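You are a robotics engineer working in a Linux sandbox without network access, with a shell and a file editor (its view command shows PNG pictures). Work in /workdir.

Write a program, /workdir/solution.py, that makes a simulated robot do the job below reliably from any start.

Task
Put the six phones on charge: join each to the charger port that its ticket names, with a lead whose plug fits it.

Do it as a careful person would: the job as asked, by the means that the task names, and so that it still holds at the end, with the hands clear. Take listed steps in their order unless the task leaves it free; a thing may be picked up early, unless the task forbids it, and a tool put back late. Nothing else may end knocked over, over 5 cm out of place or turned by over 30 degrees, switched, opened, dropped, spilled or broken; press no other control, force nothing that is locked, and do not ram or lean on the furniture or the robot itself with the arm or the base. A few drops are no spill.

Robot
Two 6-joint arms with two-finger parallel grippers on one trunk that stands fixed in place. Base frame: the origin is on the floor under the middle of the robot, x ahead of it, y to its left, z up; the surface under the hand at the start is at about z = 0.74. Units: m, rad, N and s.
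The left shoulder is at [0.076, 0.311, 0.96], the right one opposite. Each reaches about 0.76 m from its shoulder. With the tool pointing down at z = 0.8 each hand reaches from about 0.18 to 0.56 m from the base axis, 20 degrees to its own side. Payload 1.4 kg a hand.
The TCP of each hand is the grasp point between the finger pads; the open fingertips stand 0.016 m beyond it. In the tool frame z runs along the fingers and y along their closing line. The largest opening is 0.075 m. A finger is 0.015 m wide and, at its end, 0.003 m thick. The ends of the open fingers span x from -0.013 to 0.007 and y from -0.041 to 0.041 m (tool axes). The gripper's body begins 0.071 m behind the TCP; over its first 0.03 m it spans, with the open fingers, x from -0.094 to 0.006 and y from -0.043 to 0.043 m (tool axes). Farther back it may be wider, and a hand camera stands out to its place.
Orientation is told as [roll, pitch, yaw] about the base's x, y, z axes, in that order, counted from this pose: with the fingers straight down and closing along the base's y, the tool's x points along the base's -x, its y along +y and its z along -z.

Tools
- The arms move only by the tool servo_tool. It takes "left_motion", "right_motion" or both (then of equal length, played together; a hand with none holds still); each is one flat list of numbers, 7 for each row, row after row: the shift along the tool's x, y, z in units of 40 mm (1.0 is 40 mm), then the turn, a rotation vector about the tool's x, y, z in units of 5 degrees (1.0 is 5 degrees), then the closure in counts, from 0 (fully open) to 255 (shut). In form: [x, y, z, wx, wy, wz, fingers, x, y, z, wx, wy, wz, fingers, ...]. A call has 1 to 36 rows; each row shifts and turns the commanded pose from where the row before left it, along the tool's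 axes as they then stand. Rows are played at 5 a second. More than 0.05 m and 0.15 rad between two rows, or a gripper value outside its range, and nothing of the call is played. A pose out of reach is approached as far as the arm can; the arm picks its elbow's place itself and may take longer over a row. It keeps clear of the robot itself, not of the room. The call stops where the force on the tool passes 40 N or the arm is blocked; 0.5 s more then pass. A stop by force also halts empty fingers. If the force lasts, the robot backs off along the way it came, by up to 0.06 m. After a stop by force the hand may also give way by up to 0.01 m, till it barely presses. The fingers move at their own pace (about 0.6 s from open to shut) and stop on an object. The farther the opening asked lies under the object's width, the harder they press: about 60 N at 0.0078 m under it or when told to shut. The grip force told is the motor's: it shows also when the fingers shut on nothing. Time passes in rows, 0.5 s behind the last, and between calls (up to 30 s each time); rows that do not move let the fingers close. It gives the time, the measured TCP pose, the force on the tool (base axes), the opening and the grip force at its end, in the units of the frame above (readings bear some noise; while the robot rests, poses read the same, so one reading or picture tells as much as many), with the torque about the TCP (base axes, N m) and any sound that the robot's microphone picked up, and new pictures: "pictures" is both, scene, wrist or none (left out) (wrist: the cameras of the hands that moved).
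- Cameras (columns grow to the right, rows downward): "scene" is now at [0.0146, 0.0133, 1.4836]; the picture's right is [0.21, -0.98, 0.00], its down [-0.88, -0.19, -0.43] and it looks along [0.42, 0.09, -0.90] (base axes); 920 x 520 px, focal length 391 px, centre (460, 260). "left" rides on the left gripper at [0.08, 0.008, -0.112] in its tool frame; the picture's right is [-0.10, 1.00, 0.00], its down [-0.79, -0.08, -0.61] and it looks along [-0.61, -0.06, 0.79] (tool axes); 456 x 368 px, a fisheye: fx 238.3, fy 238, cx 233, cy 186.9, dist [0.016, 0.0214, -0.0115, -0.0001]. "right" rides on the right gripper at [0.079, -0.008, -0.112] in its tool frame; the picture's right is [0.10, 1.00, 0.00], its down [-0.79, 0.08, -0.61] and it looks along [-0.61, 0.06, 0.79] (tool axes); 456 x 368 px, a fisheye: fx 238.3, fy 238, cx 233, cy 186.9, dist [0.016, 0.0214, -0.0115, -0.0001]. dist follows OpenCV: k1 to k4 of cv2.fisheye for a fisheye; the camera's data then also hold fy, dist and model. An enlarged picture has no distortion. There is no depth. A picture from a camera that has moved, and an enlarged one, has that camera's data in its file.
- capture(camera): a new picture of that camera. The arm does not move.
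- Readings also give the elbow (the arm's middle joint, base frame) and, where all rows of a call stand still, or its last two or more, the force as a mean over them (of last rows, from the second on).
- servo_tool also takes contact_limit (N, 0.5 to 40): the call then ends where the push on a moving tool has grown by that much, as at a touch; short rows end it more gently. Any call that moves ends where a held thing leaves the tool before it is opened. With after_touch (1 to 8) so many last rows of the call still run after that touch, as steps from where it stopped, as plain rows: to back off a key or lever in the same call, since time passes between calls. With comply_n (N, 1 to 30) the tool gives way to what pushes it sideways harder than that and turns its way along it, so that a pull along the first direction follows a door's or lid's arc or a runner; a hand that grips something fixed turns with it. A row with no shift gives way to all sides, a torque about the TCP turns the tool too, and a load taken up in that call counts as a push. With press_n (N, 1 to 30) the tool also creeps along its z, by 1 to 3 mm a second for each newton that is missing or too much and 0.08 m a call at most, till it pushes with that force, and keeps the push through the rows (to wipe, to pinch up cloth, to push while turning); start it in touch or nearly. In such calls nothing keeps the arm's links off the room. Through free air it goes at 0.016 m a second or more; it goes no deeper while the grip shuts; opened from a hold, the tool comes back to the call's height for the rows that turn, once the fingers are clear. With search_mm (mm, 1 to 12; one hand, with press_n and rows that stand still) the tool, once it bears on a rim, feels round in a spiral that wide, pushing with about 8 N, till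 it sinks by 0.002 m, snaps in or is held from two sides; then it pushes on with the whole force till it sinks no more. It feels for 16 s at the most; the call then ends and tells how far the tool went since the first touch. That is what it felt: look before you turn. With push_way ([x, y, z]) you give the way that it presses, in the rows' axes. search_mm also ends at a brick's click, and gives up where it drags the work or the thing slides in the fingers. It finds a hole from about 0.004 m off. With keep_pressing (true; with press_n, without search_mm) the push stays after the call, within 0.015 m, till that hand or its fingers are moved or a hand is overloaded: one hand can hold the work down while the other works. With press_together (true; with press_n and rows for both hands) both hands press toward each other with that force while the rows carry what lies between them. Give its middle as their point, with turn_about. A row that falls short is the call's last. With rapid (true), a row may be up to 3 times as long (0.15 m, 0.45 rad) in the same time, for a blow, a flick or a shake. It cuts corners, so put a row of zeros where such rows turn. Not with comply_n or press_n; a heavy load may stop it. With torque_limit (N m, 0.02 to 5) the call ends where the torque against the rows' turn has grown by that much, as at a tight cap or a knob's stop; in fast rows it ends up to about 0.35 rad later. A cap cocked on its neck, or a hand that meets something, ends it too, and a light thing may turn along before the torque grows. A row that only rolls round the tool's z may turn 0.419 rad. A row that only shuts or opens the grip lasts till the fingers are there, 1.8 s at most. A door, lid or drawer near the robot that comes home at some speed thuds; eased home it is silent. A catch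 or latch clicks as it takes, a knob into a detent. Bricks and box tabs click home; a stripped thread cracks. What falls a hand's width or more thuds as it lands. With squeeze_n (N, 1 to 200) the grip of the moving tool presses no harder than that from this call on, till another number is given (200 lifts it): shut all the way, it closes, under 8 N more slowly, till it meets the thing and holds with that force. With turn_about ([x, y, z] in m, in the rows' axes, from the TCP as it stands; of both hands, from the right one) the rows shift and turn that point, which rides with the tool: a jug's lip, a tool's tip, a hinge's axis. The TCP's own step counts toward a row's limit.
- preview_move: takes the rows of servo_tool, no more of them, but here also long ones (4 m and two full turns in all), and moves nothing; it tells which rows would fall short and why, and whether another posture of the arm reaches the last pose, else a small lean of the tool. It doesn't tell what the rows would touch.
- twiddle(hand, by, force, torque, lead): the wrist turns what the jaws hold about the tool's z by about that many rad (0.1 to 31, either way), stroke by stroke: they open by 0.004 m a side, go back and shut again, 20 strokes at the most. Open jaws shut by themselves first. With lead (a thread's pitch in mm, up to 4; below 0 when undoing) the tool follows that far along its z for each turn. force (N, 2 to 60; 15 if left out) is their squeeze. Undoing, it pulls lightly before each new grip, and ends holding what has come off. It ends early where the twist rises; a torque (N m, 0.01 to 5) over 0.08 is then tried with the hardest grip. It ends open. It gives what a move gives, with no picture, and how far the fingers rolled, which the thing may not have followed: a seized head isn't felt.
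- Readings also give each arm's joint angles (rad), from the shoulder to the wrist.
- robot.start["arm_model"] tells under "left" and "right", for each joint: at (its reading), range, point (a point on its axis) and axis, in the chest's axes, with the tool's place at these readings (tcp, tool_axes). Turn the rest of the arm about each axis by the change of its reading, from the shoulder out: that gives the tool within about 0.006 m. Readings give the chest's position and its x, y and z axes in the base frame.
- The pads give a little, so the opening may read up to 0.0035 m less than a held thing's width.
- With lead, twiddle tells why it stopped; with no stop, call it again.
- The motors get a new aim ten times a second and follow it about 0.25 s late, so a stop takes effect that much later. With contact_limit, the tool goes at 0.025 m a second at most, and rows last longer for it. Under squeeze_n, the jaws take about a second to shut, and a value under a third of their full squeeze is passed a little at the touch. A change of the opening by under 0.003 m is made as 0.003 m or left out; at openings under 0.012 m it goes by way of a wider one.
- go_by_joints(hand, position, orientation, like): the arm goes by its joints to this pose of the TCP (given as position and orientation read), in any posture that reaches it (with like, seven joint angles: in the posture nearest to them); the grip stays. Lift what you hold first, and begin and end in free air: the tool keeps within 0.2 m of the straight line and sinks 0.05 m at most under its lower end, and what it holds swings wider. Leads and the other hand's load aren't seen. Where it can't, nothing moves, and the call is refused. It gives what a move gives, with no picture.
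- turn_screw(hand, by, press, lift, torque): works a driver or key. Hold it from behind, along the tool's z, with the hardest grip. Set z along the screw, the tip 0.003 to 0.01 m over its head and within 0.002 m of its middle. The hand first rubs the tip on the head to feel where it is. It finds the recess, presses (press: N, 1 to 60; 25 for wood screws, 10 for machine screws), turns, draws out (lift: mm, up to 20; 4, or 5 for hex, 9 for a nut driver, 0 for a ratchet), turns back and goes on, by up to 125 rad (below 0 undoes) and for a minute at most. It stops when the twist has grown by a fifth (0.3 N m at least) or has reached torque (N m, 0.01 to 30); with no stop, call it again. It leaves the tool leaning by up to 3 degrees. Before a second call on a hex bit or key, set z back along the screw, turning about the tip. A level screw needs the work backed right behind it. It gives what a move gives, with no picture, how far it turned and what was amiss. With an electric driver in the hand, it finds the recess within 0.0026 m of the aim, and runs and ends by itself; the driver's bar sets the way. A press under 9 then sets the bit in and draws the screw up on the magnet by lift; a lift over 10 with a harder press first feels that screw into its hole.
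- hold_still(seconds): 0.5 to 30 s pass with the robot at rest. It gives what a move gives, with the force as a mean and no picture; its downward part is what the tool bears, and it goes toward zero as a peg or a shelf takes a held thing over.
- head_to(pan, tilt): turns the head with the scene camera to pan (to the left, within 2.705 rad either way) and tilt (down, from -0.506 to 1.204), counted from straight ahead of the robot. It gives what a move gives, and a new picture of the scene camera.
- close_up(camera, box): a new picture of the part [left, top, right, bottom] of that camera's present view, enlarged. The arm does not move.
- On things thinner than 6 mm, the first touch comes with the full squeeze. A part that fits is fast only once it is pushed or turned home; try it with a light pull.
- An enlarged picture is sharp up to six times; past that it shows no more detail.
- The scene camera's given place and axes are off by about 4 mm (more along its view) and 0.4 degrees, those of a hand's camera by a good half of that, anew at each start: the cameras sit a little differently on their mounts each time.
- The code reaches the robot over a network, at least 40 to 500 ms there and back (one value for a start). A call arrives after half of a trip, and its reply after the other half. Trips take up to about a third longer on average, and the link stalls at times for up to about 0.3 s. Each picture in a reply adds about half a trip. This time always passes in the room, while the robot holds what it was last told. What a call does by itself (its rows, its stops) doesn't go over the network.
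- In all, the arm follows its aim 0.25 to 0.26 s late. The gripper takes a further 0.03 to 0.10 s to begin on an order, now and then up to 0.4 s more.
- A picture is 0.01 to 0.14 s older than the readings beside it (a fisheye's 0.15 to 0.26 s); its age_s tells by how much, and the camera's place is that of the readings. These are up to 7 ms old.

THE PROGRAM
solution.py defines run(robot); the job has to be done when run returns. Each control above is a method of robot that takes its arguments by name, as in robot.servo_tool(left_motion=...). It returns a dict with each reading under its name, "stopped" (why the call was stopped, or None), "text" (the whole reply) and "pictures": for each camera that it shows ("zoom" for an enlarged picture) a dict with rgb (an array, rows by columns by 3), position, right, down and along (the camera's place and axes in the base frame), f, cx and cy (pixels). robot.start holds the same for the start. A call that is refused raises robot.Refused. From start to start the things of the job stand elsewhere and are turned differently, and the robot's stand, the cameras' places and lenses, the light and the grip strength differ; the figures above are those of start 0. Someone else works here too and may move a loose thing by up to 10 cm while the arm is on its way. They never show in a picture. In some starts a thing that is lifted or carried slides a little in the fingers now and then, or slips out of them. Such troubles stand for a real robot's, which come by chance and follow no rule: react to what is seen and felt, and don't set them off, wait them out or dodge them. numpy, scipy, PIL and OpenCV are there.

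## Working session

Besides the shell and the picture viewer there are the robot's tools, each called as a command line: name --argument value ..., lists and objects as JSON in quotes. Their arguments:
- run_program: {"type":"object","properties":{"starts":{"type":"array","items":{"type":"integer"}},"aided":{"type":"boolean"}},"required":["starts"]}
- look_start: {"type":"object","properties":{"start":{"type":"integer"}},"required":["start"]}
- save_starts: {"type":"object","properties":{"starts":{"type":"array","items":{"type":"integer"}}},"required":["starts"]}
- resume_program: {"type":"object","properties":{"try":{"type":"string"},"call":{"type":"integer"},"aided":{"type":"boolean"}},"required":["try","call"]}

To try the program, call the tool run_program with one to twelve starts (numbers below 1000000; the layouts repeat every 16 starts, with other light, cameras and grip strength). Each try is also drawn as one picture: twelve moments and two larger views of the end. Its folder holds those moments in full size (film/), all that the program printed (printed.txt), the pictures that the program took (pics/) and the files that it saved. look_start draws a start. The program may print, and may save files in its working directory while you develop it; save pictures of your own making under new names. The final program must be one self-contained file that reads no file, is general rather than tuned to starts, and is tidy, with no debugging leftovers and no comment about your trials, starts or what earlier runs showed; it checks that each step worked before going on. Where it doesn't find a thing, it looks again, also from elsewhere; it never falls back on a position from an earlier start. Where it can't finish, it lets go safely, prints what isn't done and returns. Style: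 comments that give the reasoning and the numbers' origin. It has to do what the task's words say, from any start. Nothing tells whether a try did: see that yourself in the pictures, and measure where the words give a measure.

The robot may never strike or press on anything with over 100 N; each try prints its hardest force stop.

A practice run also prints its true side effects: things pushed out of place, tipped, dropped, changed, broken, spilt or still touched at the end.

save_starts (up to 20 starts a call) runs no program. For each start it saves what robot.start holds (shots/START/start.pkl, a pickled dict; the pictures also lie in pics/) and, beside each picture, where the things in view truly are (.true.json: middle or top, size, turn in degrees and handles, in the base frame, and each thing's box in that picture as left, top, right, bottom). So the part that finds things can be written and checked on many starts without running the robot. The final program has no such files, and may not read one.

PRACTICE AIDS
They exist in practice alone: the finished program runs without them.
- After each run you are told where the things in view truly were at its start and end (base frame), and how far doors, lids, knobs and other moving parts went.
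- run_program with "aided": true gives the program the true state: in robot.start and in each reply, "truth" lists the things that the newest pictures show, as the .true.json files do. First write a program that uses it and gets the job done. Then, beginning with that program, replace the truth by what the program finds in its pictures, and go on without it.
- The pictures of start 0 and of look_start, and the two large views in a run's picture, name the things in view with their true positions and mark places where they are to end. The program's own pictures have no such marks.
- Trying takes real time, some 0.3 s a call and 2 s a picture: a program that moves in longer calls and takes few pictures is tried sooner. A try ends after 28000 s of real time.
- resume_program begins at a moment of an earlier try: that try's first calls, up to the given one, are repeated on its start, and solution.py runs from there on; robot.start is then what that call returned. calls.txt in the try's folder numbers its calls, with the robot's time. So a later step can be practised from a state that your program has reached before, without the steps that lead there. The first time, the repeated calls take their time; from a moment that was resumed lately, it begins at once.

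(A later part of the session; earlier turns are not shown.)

View /workdir/v/a.png

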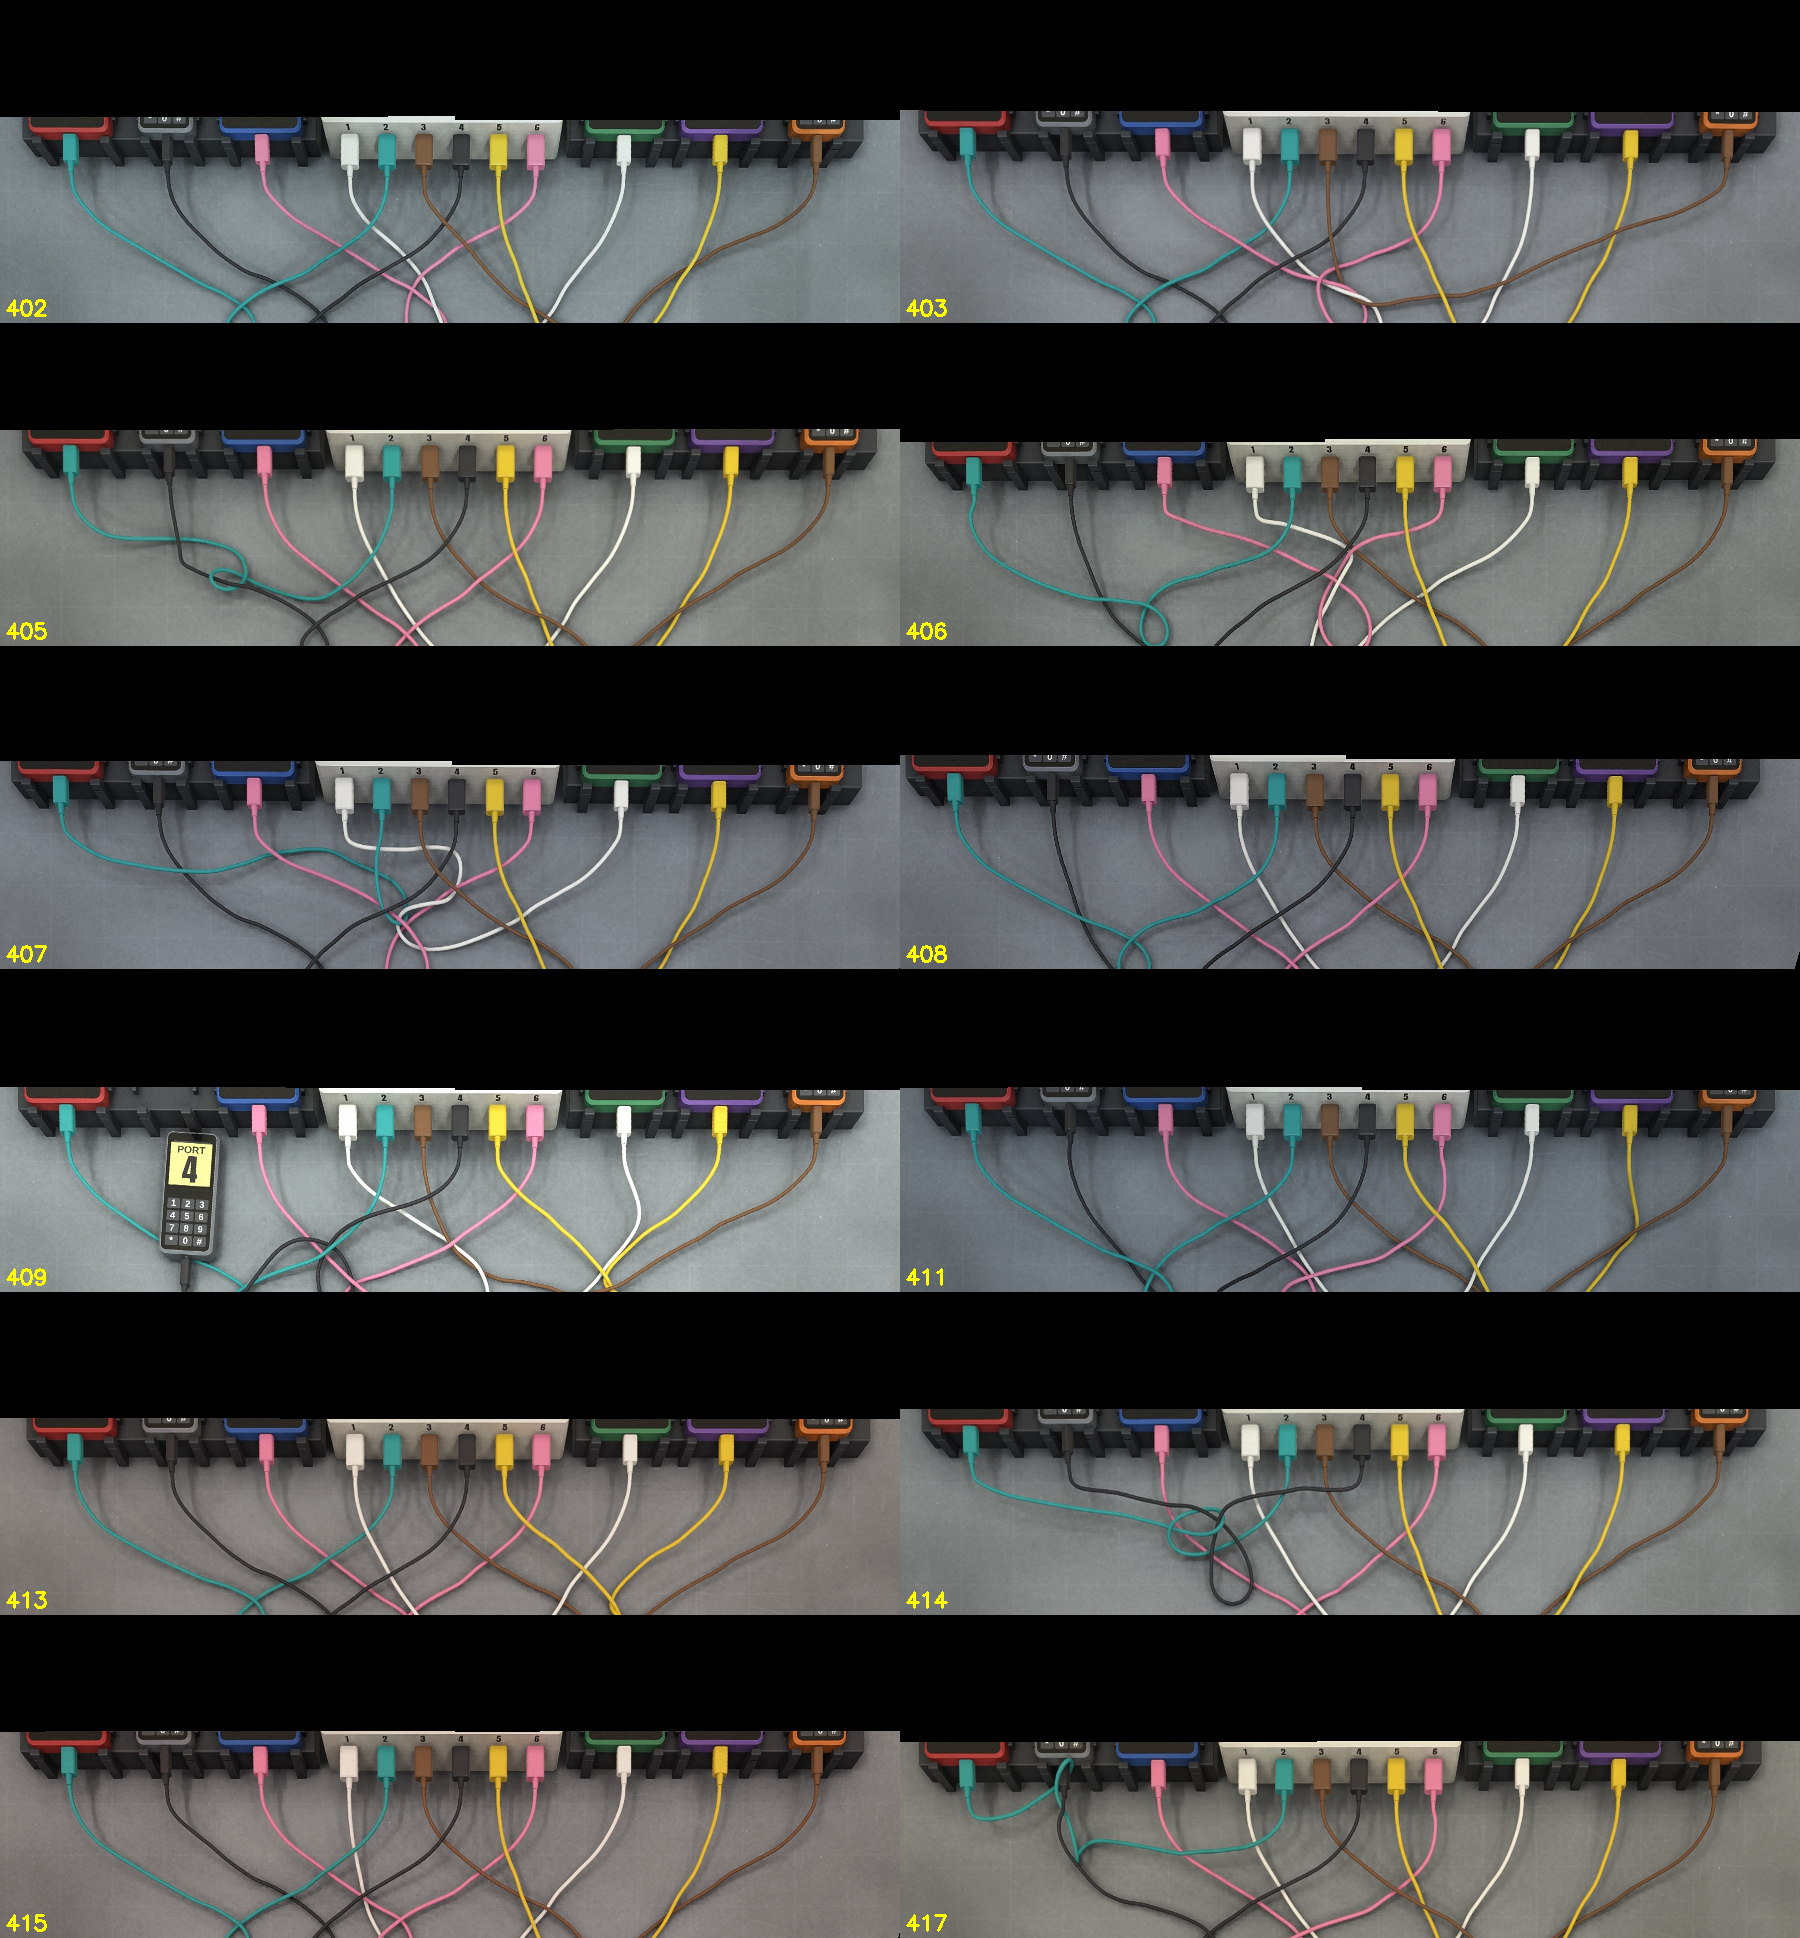

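View /workdir/runs/073_start409/film.png

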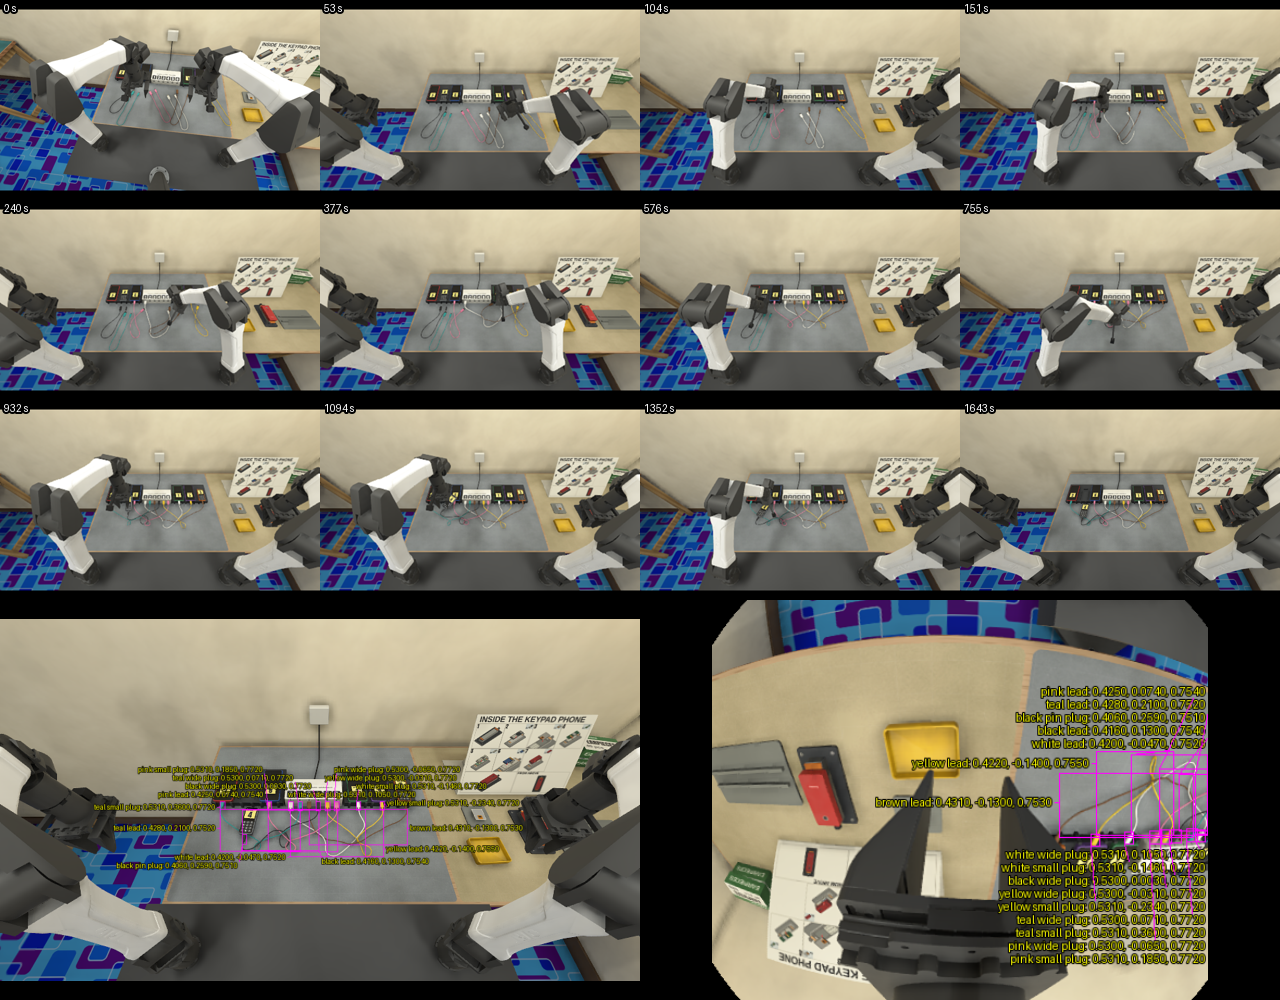

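```bash
cd /workdir && ls runs/073_start409/pics | grep -c png; ls runs/073_start409/pics | grep png | tail -n 150 | tr '\n' ' '; echo; wc -l runs/073_start409/calls.txt; sed -n 1,5p runs/073_start409/calls.txt | cut -c1-200; ls runs/073_start409/film; wc -l src/*.py
```

```text
599
733_zoom.png 734_zoom.png 735_zoom.png 736_zoom.png 737_zoom.png 741_zoom.png 742_zoom.png 744_zoom.png 747_zoom.png 754_zoom.png 755_zoom.png 756_zoom.png 757_zoom.png 759_zoom.png 760_zoom.png 761_zoom.png 762_zoom.png 763_zoom.png 764_zoom.png 765_zoom.png 769_zoom.png 770_zoom.png 773_zoom.png 781_zoom.png 782_zoom.png 783_zoom.png 784_zoom.png 786_zoom.png 787_zoom.png 788_zoom.png 789_zoom.png 790_zoom.png 791_zoom.png 792_zoom.png 795_zoom.png 796_zoom.png 797_zoom.png 798_zoom.png 799_zoom.png 800_zoom.png 801_zoom.png 805_zoom.png 806_zoom.png 808_zoom.png 812_zoom.png 813_zoom.png 814_zoom.png 815_zoom.png 817_zoom.png 818_zoom.png 819_zoom.png 820_zoom.png 821_zoom.png 822_zoom.png 823_zoom.png 827_zoom.png 828_zoom.png 829_zoom.png 830_zoom.png 831_zoom.png 832_zoom.png 833_zoom.png 837_zoom.png 847_zoom.png 848_zoom.png 849_zoom.png 850_zoom.png 852_zoom.png 853_zoom.png 854_zoom.png 855_zoom.png 856_zoom.png 857_zoom.png 858_zoom.png 861_zoom.png 862_zoom.png 863_zoom.png 864_zoom.png 865_zoom.png 866_zoom.png 867_zoom.png 871_zoom.png 872_zoom.png 876_zoom.png 877_zoom.png 878_zoom.png 879_zoom.png 882_zoom.png 883_zoom.png 884_zoom.png 885_zoom.png 886_zoom.png 887_zoom.png 888_zoom.png 891_zoom.png 892_zoom.png 893_zoom.png 894_zoom.png 895_zoom.png 896_zoom.png 897_zoom.png 901_zoom.png 902_zoom.png 906_zoom.png 907_zoom.png 908_zoom.png 909_zoom.png 911_zoom.png 912_zoom.png 913_zoom.png 914_zoom.png 915_zoom.png 916_zoom.png 917_zoom.png 920_zoom.png 921_zoom.png 922_zoom.png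 923_zoom.png 924_zoom.png 925_zoom.png 926_zoom.png 930_zoom.png 931_zoom.png 933_zoom.png 937_zoom.png 938_zoom.png 939_zoom.png 940_zoom.png 943_zoom.png 954_zoom.png 955_zoom.png 956_zoom.png 957_zoom.png 960_zoom.png 969_zoom.png 970_zoom.png 971_zoom.png 972_zoom.png 975_zoom.png 984_zoom.png 985_zoom.png 986_zoom.png 987_zoom.png 989_zoom.png 990_zoom.png 991_zoom.png 992_zoom.png 993_zoom.png 994_zoom.png 995_zoom.png 
1314 runs/073_start409/calls.txt
1 1.6 s go_by_joints
2 3.1 s go_by_joints
3 4.3 s head_to
4 5.9 s close_up
5 6.0 s close_up
00_0s.png
01_53s.png
02_104s.png
03_151s.png
04_240s.png
05_377s.png
06_576s.png
07_755s.png
08_932s.png
09_1094s.png
10_1352s.png
11_1643s.png
   186 src/a_geom.py
   143 src/b_station.py
   125 src/c_scene.py
   170 src/d_plugs.py
   303 src/e_arm.py
   201 src/f_table.py
   453 src/g_hand.py
   107 src/h_order.py
   321 src/i_job.py
  2009 total
```

```bash
cd /workdir && cat src/g_hand.py
```

```text
# ---------------------------------------------------------------- handling a plug

CLEAR = 110.0    # height of the TCP on its way across the table
CARRY = 70.0     # and with a plug, so as to lift little of the lead
SPARE = 14.0     # the fingers come down open by this much more than what they are to take
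CORD = 4.0       # a cord's thickness
NIP = 2.0        # an opening that holds a cord without crushing it
LOOK = 13.0      # at this height the fingertips are just over the plugs on the mat
PLOUGH = 5.0     # at this height the fingertips pass over a cord on the mat, where lower down they would drag it
RUB = 3.5        # N, the push under which the tip is rubbed over a port
JAB = 7.0        # N more after each stroke, so that a tip which has caught goes in before it is rubbed out again
HOME = 21.0      # N, the push that seats every kind of plug; from about 26 N the arm counts as blocked
ROLLED = 18 * DEG  # a plug that is rolled by more is not turned flat by the pads, but jammed corner to corner
# The pads fix a plug sideways. The mat gives its height and pitch at the grasp, but it may slide later.
AT_GRASP = spread((4, 0.3, 1.2), (3, 3, 1.5))
AFTER_CARRYING = spread((3, 0.3, 2.5), (3, 5, 1.5))


def swung(pose, point, turn):
    """A pose turned about a point."""
    return rigid(point) @ turn @ rigid(-point) @ pose


def raised(pose, height):
    return rigid(Z * (height - pose[2, 3])) @ pose


class Hand(Arm):
    """An arm at work: picks a plug off the mat, keeps track of how it sits, and plugs it in."""

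    def __init__(self, robot, side):
        super().__init__(robot, side)
        self.station = None
        self.eye = None      # where the head camera is
        self.mat = None      # the mat's colour in this hand's camera
        self.plug = None     # what the fingers hold, its pose in the camera's frame
        self.grasped = None  # that pose as it was at the grasp
        self.origin = None   # and where on the mat it was
        self.leaning = 1     # the side to which a plug was last leant over

    def calibrate(self, head):
        """Look at the station from all round, so that the filter learns the arm's errors. The first look takes
        in a phone, as the charger's row of ports fits just as well when it is shifted by one."""
        def sees_station(place, yaw, aim, width=240):
            self.move(hand_pose(mirror * place, self.sign * yaw * DEG, TILT))
            return self.locate(self.look(mirror * (10, aim, 35), width), self.station, least_share=0.8)

        def sees_fingertips(place):
            if not sees_station(place, 0, 0):
                return False
            view = self.look(carry(self.pose, (0, 0, 10)), 110)
            self.locate(view, self.station)
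            return self.find_fingertips(view)

        self.station, self.foot, self.eye = head.station, head.correction, head.overview.pose[:3, 3]
        mirror = np.array([1, self.sign, 1])
        for y in (125, 200, 90, 260):
            self.forget()
            self.move(hand_pose(mirror * (-150, 200, 130), 0, TILT), hold=0)
            if (sees_station((-120, y, 80), 0, y, 300)
                    and any(sees_fingertips(place) for place in ((-50, 0, 56), (-44, 17, 54), (-52, 34, 60)))
                    and sees_station((-60, 250, 60), 0, 250)
                    and sees_station((-140, 200, 60), -35, 60)
                    and sees_station((-130, 60, 60), 35, 170)):
                break
        else:
            raise Setback(f"the {self.side} hand's camera does not find the station")
        # The mat is what is grey under the hand; leads cover a good part of it.
        view = self.look(mirror * (10, 170, 35), 240)
        level = self.pose @ rigid(turn=FINGERS_DOWN) @ turned(Y, TILT)
        under = carry(level, lattice(np.arange(80), np.arange(-60, 60), 0))
        colours = flatten([view], under * (1, 1, 0)).reshape(-1, 3)
        colours = colours[colours.any(1)]
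        tint = np.abs(colours @ OPPONENTS) / colours.mean(1)
        self.mat = np.median(colours[tint <= max(0.2, np.percentile(tint, 20))], axis=0)
        DBG('mat', self.mat)

    def overlook(self):
        """Pictures of this hand's side of the mat, from a place at which the fingers hide none of it."""
        self.move(hand_pose((-170, 170 * self.sign, 230), 0, 0))
        self.locate(self.look((10, 170 * self.sign, 35), 500), self.station)
        views = [self.look((x, y * self.sign, 0), 300) for x, y in product((-80, -220), (-60, 130, 320))]
        self.park()
        return views

    def can_grasp(self, tool):
        """Low over the table the robot's own body is in the way; the limits are those that preview_move tells."""
        camera, fingers = carry(inverse(self.foot) @ tool, [self.mount[:3, 3], FINGERTIP])[:, 0]
        return camera > 205 and fingers > 255 and all(self.reaches(raised(tool, height)) for height in (15, CARRY))

    def can_serve(self, port):
        return self.reaches(grasp_pose(rigid(port.place + (-18, 0, -4))))

    def hover(self, goal, opening, height):
        """Come from the side to a height above a pose, and take the bearings there."""
        self.park()
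        self.closure = 255 * (1 - opening / FULL_OPENING)
        self.move(raised(goal, CLEAR), raised(goal, height))
        ahead = carry(goal, FINGERTIP) * (1, 1, 0) + (50, 0, 30)
        self.locate(self.look(ahead, 260), self.station)

    def find(self, plug, error, maybe_propped=False):
        """Correct a plug's pose, which may be off by some mm, with the hand's camera. The head camera
        takes it to lie flat, but other cords may prop up all of it, or its tail, along that line of sight."""
        view = self.look(plug.middle, 70)
        sight = (self.eye - plug.middle) @ plug.pose[:3, :3] / (self.eye - plug.middle)[2]
        ways = block_diag([sight], [np.cross(sight, X) / plug.shape.length, X * DEG])

        def fit(*propped):  # mm of the whole, mm more of the tail, degrees of roll
            doubt = spread((error, error, 1.2), (3, 3, 5)) + any(propped) * ways.T @ np.diag([2, 3, 10]) ** 2 @ ways
            pose, _, share = fit_plug(view, self.mat, plug.colour, plug.kind, plug.pose @ motion(propped @ ways), doubt,
                                      (2 * error, 1.3 * error, 0.7 * error, 1, 0.6), self.fingers())
            return share - 0.12 * any(propped), pose

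        fits = [fit(0, 0, 0)]
        if maybe_propped and fits[0][0] < 0.7:
            fits += [fit(whole, tail, roll) for whole, tail, roll in product((0, 4, 9), (-4, 0, 6, 12), (0, -20, 20))
                     if whole + tail >= 0]
            if max(share for share, _ in fits) < 0.55 and plug.kind != "pin":  # it may have rolled on its side
                fits += [fit(whole, tail, roll) for whole, tail, roll in product((3, 8), (0, 6), (-50, 50, 90))]
        share, pose = max(fits, key=lambda pair: pair[0])
        DBG('see', plug, 'share %.2f' % share, as_six(inverse(plug.pose) @ pose) / np.r_[1, 1, 1, [DEG] * 3], 'first %.2f' % fits[0][0])
        SHOW('seen', view, pose, plug)
        if share < 0.35:
            raise Setback(f"the {plug} is not where it was seen")
        plug.pose = pose

    def land(self, goal):
        """Bring the fingertips down. Where they are to be on the mat, touching it gets their height right."""
        if carry(goal, FINGERTIP)[2] > 1:
            DBG('NOTE propped', carry(goal, FINGERTIP)[2].round(1))
            self.move(goal, speed=8)
        else:
            self.move(rigid(-2 * Z) @ goal, speed=8, hold=0)
            self.press(rigid(-2 * Z) @ goal, FINGERTIP, [-2 * Z], hold=2)
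        DBG('down', as_six(inverse(goal) @ self.pose) / np.r_[1, 1, 1, [DEG] * 3], 'z', carry(self.pose, FINGERTIP)[2])

    def pick(self, plug, landing, slide, wary):
        """Take a plug off the mat. To get past other cords the fingers may land so far ahead of their
        place and plough to it, and then slide the plug back by so much before they lift it."""
        self.hover(plug.grasp(landing), plug.shape.width + SPARE, 52)
        self.find(plug, 3, maybe_propped=True)
        self.move(rigid(LOOK * Z) @ plug.grasp(landing))
        self.find(plug, 1.5)
        self.move(rigid(LOOK * Z) @ plug.grasp(landing))
        if landing:
            self.move(rigid(PLOUGH * Z) @ plug.grasp(landing), rigid(PLOUGH * Z) @ plug.grasp(), speed=8)
            self.find(plug, 3)
        self.land(plug.grasp())
        if abs(plug.roll) > ROLLED:
            self.heel_over(plug)
        self.close_on(plug)
        self.lift(slide, wary)

    def heel_over(self, plug):
        """Follow the roll of a plug that its cord holds up on one edge, as far as the lower
        finger clears the mat while the tips reach 2 mm past the plug's axis."""
        axis = carry(plug.pose, -GRIP_AT * plug.shape.length * X)
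        level = rigid(Z * (axis[2] - 2 - plug.footing()[2, 3])) @ plug.grasp()
        goal = swung(level, axis, turned(plug.pose[:3, 0], np.clip(plug.roll, -28 * DEG, 28 * DEG)))
        DBG('NOTE heel', round(plug.roll / DEG), axis[2].round(1), self.reaches(goal))
        if self.reaches(goal):
            self.grip(plug.shape.width + 4)
            self.move(goal, speed=5)
            self.press(goal, FINGERTIP, [-1.5 * Z], hold=2)  # coming up off the mat, it overshoots by some mm

    def reseat(self, plug, port):
        """Take a plug that may have come loose in its port, and push it home again. It is not
        pulled out first, as that would drag the phone along. Returns whether it snapped in."""
        skew = heading(plug.pose) if plug.quality > 0.6 else 0
        plug.pose = rigid(port.place + X * min(plug.pose[0, 3], 0)) @ turned(Z, skew)
        self.hover(plug.grasp(), plug.shape.width + 9, CARRY)  # the neighbours leave no more room
        self.move(rigid(12 * Z) @ plug.grasp())
        self.locate(self.look(port.place, 230), self.station)
        # What the head camera takes for a gap may be a drooping tail.
        view, doubt = self.look(plug.middle, 70), spread((1.5, 0.5, 0.5), (2, 5, 3))
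        guesses = [plug.pose] + [rigid(port.place - X) @ turned(Z, skew) @ turned(Y, pitch * DEG)
                                 for pitch in (-20, -10, 10)]
        pose, _, share = max((fit_plug(view, self.mat, plug.colour, plug.kind, guess, doubt, (2, 1.3, 0.8, 0.6),
                                       self.fingers()) for guess in guesses), key=lambda fit: fit[2])
        plug.pose = pose if share > 0.7 else plug.pose
        DBG('NOTE droop %.2f' % share, pose[:3, 3] - port.place, as_six(pose)[3:] / DEG)
        SHOW('seen', view, pose, plug)
        self.move(rigid(12 * Z) @ plug.grasp(), rigid(-2 * Z) @ plug.grasp(), speed=5)
        self.close_on(plug)
        self.plug.pose = inverse(self.camera(self.errors)) @ raised(self.held(), plug.pose[2, 3])  # the port bears it
        snapped = self.drive_home(port, (0, 3))
        self.let_go()
        return snapped

    def close_on(self, plug):
        shape = plug.shape
        self.grip(0 if plug.kind == "pin" else NIP)  # 8 mm under its width give the full squeeze
        DBG('grip', self.opening, self.squeeze)
        # A plug that has rolled on its side is taken all the same: laid down elsewhere, it rolls back.
        if not shape.height - 3 < self.opening < shape.width + 0.5:
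            raise Setback(f"the fingers closed on something else than the {plug}")
        # The pads centre the plug and turn it into line with them.
        hand, roll = self.pose, plug.roll * (abs(plug.roll) > ROLLED)
        spot = carry(hand, carry(inverse(hand), plug.middle) * (1, 0, 1))
        if not roll:  # the fingertips are level with its underside
            on_mat = plug.footing()[2, 3] == 0
            spot[2] = carry(hand, FINGERTIP)[2] + shape.height / 2 + on_mat * abs(plug.pitch) * shape.length / 2
        yaw = np.arctan2(-hand[0, 1], hand[1, 1])
        lying = rigid(spot) @ turned(Z, yaw) @ turned(Y, plug.pitch) @ turned(X, roll) @ rigid(-shape.middle)
        self.plug = Plug(plug.colour, plug.kind, inverse(self.camera(self.errors)) @ lying)
        self.grasped, self.origin = self.plug.pose, spot

    def on_its_side(self):
        """Whether the pads, which give by about a millimetre, hold the plug by its flats, or have lost its body."""
        return self.opening < min(self.plug.shape.width - 2.6, self.plug.shape.height + 1)

    def check_for_cord(self, view, *stretches):
        """Give up if another lead shows on each of these stretches of the held plug's top (shares of its length)."""
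        shape, areas = self.plug.shape, []
        half = shape.width / 2 - 0.7  # short of the bevel
        for stretch in stretches:
            top = corners(-shape.length * np.array(stretch), (-half, half), [shape.height / 2])
            areas.append(strange_area(view, self.mat, self.plug.colour, carry(self.held(), top), self.fingers()))
        DBG('strange', np.round(areas))
        if min(areas) > 5.5 and not self.on_its_side():  # a cord makes up 7 square mm or more, shade up to 4
            raise Setback(f"a cord is caught on the {self.plug}")

    def lift(self, slide, wary):
        """Slide the plug back by so much and lift it. A cord that lies along it between the fingers, or stays
        on its nose, would be pulled out of its port; a wary hand then puts the plug back."""
        start, rear, front = self.pose, (0.72, 0.4), (0.4, 0)
        slid = rigid(PLOUGH * Z - slide * np.cross(start[:3, 1], Z)) @ start
        try:
            view = self.measure(AT_GRASP)
            self.grasped = self.plug.pose
            if wary:
                self.check_for_cord(view, rear, front)
            self.move(slid, rigid(12 * Z) @ slid, speed=12)
            if wary:
                self.check_for_cord(self.measure(AFTER_CARRYING), front)
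            self.move(raised(slid, CARRY), speed=20, hold=2)
        except Setback:
            self.move(rigid(PLOUGH * Z) @ start, start, speed=10, hold=0)
            self.let_go()
            raise

    def tow(self, footing, shift, dangle):
        """Take a cord at a place and draw it along the mat, so that its plug trails after it.
        The plug may first be left to dangle, which lets a twisted cord unwind."""
        goal = grasp_pose(footing)
        self.hover(goal, CORD + SPARE, 52)
        self.move(rigid(LOOK * Z) @ goal)
        self.land(goal)
        self.grip(NIP)
        DBG('NOTE tow grip', self.opening, self.squeeze)
        try:
            if not 1 < self.squeeze < 11:  # one cord is held with 4 to 9 N
                raise Setback("the fingers did not close on one cord")
            pose = rigid(LOOK * Z) @ self.pose  # lower down the fingers would sweep other cords along
            self.move(raised(pose, CLEAR) if dangle else pose, rigid(shift) @ pose, speed=10)
        finally:
            self.grip(CORD + SPARE)

    def held(self):
        """The held plug's pose in the station frame."""
        return self.camera(self.errors) @ self.plug.pose

    def holding_at(self, pose):
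        """The tool pose that puts the held plug at a pose."""
        return pose @ inverse(self.held()) @ self.pose

    def measure(self, doubt):
        """Find how the plug sits in the fingers, and return the picture. A knock may have tipped it or the cord's
        twist rolled it. A pin plug is round to the touch and may sit at any roll, which doesn't matter."""
        plug, shape = self.plug, self.plug.shape
        view = self.look(carry(self.held(), shape.middle), 45)
        guess = view.pose @ self.grasped

        def fit(roll, pitch):
            start = guess @ swung(turned(X, roll * DEG), -GRIP_AT * shape.length * X, turned(Y, pitch * DEG))
            wider = doubt + spread(0, (8 * bool(roll), 0, 0))
            pose, _, share = fit_plug(view, self.mat, plug.colour, plug.kind, start, wider,
                                      (4, 2.5, 1.5, 0.8, 0.5, 0.5), self.fingers(0.1), shaded=True)
            return share - 0.1 * bool(pitch or roll and plug.kind != "pin"), pose

        rolls = (0, -22, 22, 45) if plug.kind == "pin" else (0, -12, 12, -24, 24)
        fits = [fit(roll, 0) for roll in rolls[:4 if plug.kind == "pin" else 1]]
        if max(share for share, _ in fits) < 0.75:
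            fits += [fit(roll, pitch) for roll, pitch in product(rolls, (0, -10, 10, 20))]
        plug.quality, pose = max(fits, key=lambda pair: pair[0])
        DBG('in hand share %.2f' % plug.quality, as_six(inverse(guess) @ pose) / np.r_[1, 1, 1, [DEG] * 3], 'first %.2f' % fits[0][0])
        SHOW('held', view, pose, plug)
        if plug.kind == "pin":
            pose = pose @ turned(X, -as_six(inverse(guess) @ pose)[3])
        plug.pose = inverse(view.pose) @ pose
        return view

    def tip(self, port):
        """Where the held plug's tip is, counted from a port's mouth."""
        return carry(self.held(), self.plug.shape.tip * X) - port.place

    def sight(self, port, width):
        """Take the bearings at a port, from what shows past the held plug. Returns whether the station is in place."""
        shape = self.plug.shape
        view = self.look(port.place if width > 100 else carry(self.held(), (-5, 0, 3)), width)
        both = np.array([-1, 1])
        body = corners((-shape.length - 15, 1), both * (shape.width / 2 + 1), both * (shape.height / 2 + 0.3))
        return self.locate(view, self.station, [carry(self.held(), solid) for solid in (body, shape.metal)], least=7)

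    def at_port(self, port, x, y=0.0, z=0.0):
        """The tool pose that holds the plug straight with its tip so far from a port's mouth."""
        return self.holding_at(rigid(port.place + (x - self.plug.shape.tip, y, z)))

    def lean(self, goal, forces, towards=None):
        """Press with the held plug's tip."""
        point = carry(inverse(self.pose) @ self.held(), self.plug.shape.tip * X)
        return self.press(goal, point, forces, towards)

    def scrub(self, port, half_width, top):
        """Rub the tip up the face in a zigzag under a light push, till it is read at a height. It is
        tapered, so that it drops into the mouth where it passes within a millimetre, and then stays there."""
        forward, sideways, upwards, high = RUB, {1: 0.8, -1: -0.8}, 0.0, 0
        for count, z in enumerate(np.arange(-2.6, top + 3, 0.6)):
            side = (-1) ** count
            y, force = side * half_width, np.array([forward, sideways[side], upwards])
            forces = force + np.outer((0, 0, 0.5, 1, 1, 0.5, 0), JAB * X)
            if not self.lean(self.at_port(port, 0.5, y, z), forces, self.at_port(port, 0.5, y, z + 1.5)):
                return
            tip = self.tip(port)
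            DBG('scrub %.1f %.1f' % (y, z), tip, force)
            # The forces make up for the tip's friction and for what the joints' lag is off by.
            sideways[side] = np.clip(sideways[side] + 0.15 * (y - tip[1]), -2.5, 2.5)
            upwards = np.clip(upwards + 0.15 * (z - tip[2]), -2.5, 2.5)
            forward = min(forward + 0.8 * (tip[0] < -1), 2 * RUB)
            high += tip[2] > top and z > top - 1
            if tip[0] > 4.5 or high == 2:
                return

    def push(self, port, depth, force, rock=0):
        """Push along a port, or pull, and ease off again, all in one call: a pause under load counts as blocked.
        Meanwhile the plug may be rocked about the mouth by some degrees, which frees a tip that is wedged."""
        phases = np.pad(np.arange(16 if rock else 1) * np.pi / 4, (7, 3))
        shares = np.r_[np.linspace(1 / 6, 1, 7), np.ones(len(phases) - 10), 0.7, 0.35, 0.05]
        turns = rock * DEG * (np.outer(-np.sin(phases), Y) + np.outer(np.sin(phases / 2) / 2, Z))
        goals = [swung(self.at_port(port, depth), port.place, motion(np.r_[0, 0, 0, turn])) for turn in turns]
        self.lean(goals, np.outer(force * shares, X))
        DBG('pushed', force, rock, self.tip(port))

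    def drive_home(self, port, rocks):
        """Push till the port's catch snaps, which is the proof that the plug is fast, or till it
        shows that the tip is not in the mouth. Returns whether it snapped."""
        self.heard["snap"] = 0
        for count, rock in enumerate(rocks):
            if np.abs(self.tip(port)[1:]).max() > 8:  # it has slid off; a tip in the mouth is read within 6.5 mm
                break
            self.push(port, self.plug.shape.tip - 2, HOME + count, rock)
            if self.heard["snap"] or self.tip(port)[0] < 3.5:
                break
        DBG('RESULT', self.plug, 'rock', rock, self.tip(port), bool(self.heard["snap"]))
        return bool(self.heard["snap"])

    def back_out(self, port):
        """Draw the tip straight out: rising with it still in would lift a phone out of its cradle."""
        for pull in (3, 6, 10, 15):
            if self.tip(port)[0] > 3.5:
                self.push(port, -2, -pull, 3)
        self.move(self.at_port(port, -15, 0, -1), speed=8)

    def present(self, port):
        """Hold the plug up short of its port, and check that it sits so that the hand can take it home."""
        shape = self.plug.shape
        y = self.sign * max(self.sign * port.place[1], -30)  # the far ports are at the end of the arm's reach
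        self.move(hand_pose((-105, y, CARRY), 0, 15 * DEG))
        self.jump(self.command)
        if self.on_its_side():
            raise Setback(f"the {self.plug} is on its side or has slipped")
        self.measure(AFTER_CARRYING)
        home = self.at_port(port, shape.tip)
        top = CHARGER_TOP if port in self.station.charger else PHONE_TOP
        face = lattice(0, np.arange(-40, 41) + port.place[1], top)
        face = np.vstack([face] + [self.station.plug_in(other) for other in self.station.filled()])
        DBG('room', clearance(home, self.opening, face), 'tilt', np.arcsin(home[0, 2]) / DEG, 'roll', np.arcsin(home[2, 1]) / DEG, self.reaches(home, 0.3))
        # Tilted or rolled by more than this, the hand has its camera or its body down among the cords.
        tilt, roll = np.arcsin([home[0, 2], home[2, 1]]) / DEG
        if not (self.plug.quality > 0.3 and 15 < tilt < 48 and abs(roll) < 58
                and self.reaches(home, 0.3) and clearance(home, self.opening, face) > 0):
            raise Setback(f"the {self.plug} sits badly in the fingers")

    def insert(self, port):
        """Plug in what the fingers hold. The arm bends under the push, so that a tip in the mouth is read
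        a little above it; each further attempt rubs a wider band, and up to another height."""
        usual = {"wide": 0.5, "small": 0.7, "pin": 1.5}[port.kind]
        for attempt, top in enumerate(usual + np.array([0, 1.3, -0.5])):
            self.present(port)
            self.move(self.at_port(port, -35, 0, 15), self.at_port(port, -12, 0, 0))
            self.sight(port, 230)
            self.move(self.at_port(port, -4, 1.5 * self.sign, -2.5), speed=6)
            seen = self.sight(port, 70)
            DBG('before', self.tip(port))
            self.move(self.at_port(port, -1, 0, -3), hold=0)
            self.scrub(port, 2.5 + 0.4 * attempt, top)
            if self.drive_home(port, (0, 3, 5, 7)):
                port.colour = self.plug.colour
                height = self.tip(port)[2]
                if height > 5:  # the rocking has levered the phone up, where it would stay on its cradle's posts
                    self.lean(rigid(-height * Z) @ self.pose, np.outer((5, 5, 5, 5, 2, 0), X))
                    DBG('NOTE lowered', self.tip(port))
                self.let_go()
                return
            self.back_out(port)
            if not seen and port in self.station.phones:  # a phone that rides on its cradle's posts is shoved back in
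                DBG('NOTE shove')
                self.move(self.at_port(port, -20, 8, 7), speed=8)
                self.lean(self.at_port(port, 0, 8, 7), np.outer((1, 2, 3, 4, 5, 5, 3, 0), X))
                self.move(self.at_port(port, -20, 8, 7), speed=8)
        raise Setback(f"the {self.plug} does not go into {port.name}")

    def put_down(self, places, turns=(0, -30, 30), run_up=0):
        """Lay the held plug on the mat, at the first place and with the first turn that are within reach.
        A run-up along its heading makes its cord trail straight, so that it doesn't swing the plug round again.
        A plug that is on its side is leant over till it falls flat, to the left and the right by turns."""
        self.leaning *= -1
        lean = self.on_its_side() * self.leaning
        back = rigid(-25 * X * (self.held()[0, 3] > -25)) @ self.pose  # it may stick in a port
        way = [back, raised(back, 18)] * bool(self.held()[2, 3] > 12)
        for place, angle in product(places, turns) if way else ():
            footing = place @ rigid((2 + 3 * abs(lean)) * Z) @ turned(Z, angle * DEG)
            goal = grasp_pose(footing @ turned(X, 30 * DEG * lean))
            behind = rigid(-run_up * footing[:3, 0]) @ goal
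            if self.can_grasp(goal) and self.can_grasp(behind):
                way = [back, raised(back, CARRY), raised(behind, CARRY), raised(behind, 35), raised(goal, 35), goal]
                break
        try:
            if way:
                self.move(*way, speed=20)
        except Setback:  # the lead is snagged and doesn't reach that far
            self.move(raised(self.pose, 18), hold=0)
        self.let_go()

    def let_go(self):
        """Open no wider than needed, as the cradles' posts stand close by, and rise along the pads."""
        self.plug = None
        self.press(self.pose, FINGERTIP, [0 * X])
        self.grip(self.opening + 6)
        up = np.cross(np.cross(self.pose[:3, 1], Z), self.pose[:3, 1])
        self.move(rigid(30 * up / np.linalg.norm(up) - 5 * X) @ self.pose, speed=10, hold=0)

    def withdraw(self):
        """Get clear with empty fingers, from wherever the hand is."""
        self.plug = None
        if self.squeeze > 1:
            self.grip(self.opening + 6)
        self.play([rigid(Z * max(0, CLEAR - self.pose[2, 3]) - 10 * X) @ self.command], hold=0)
        self.grip(40)  # wide enough to drop a cord that clings
        self.park()
```

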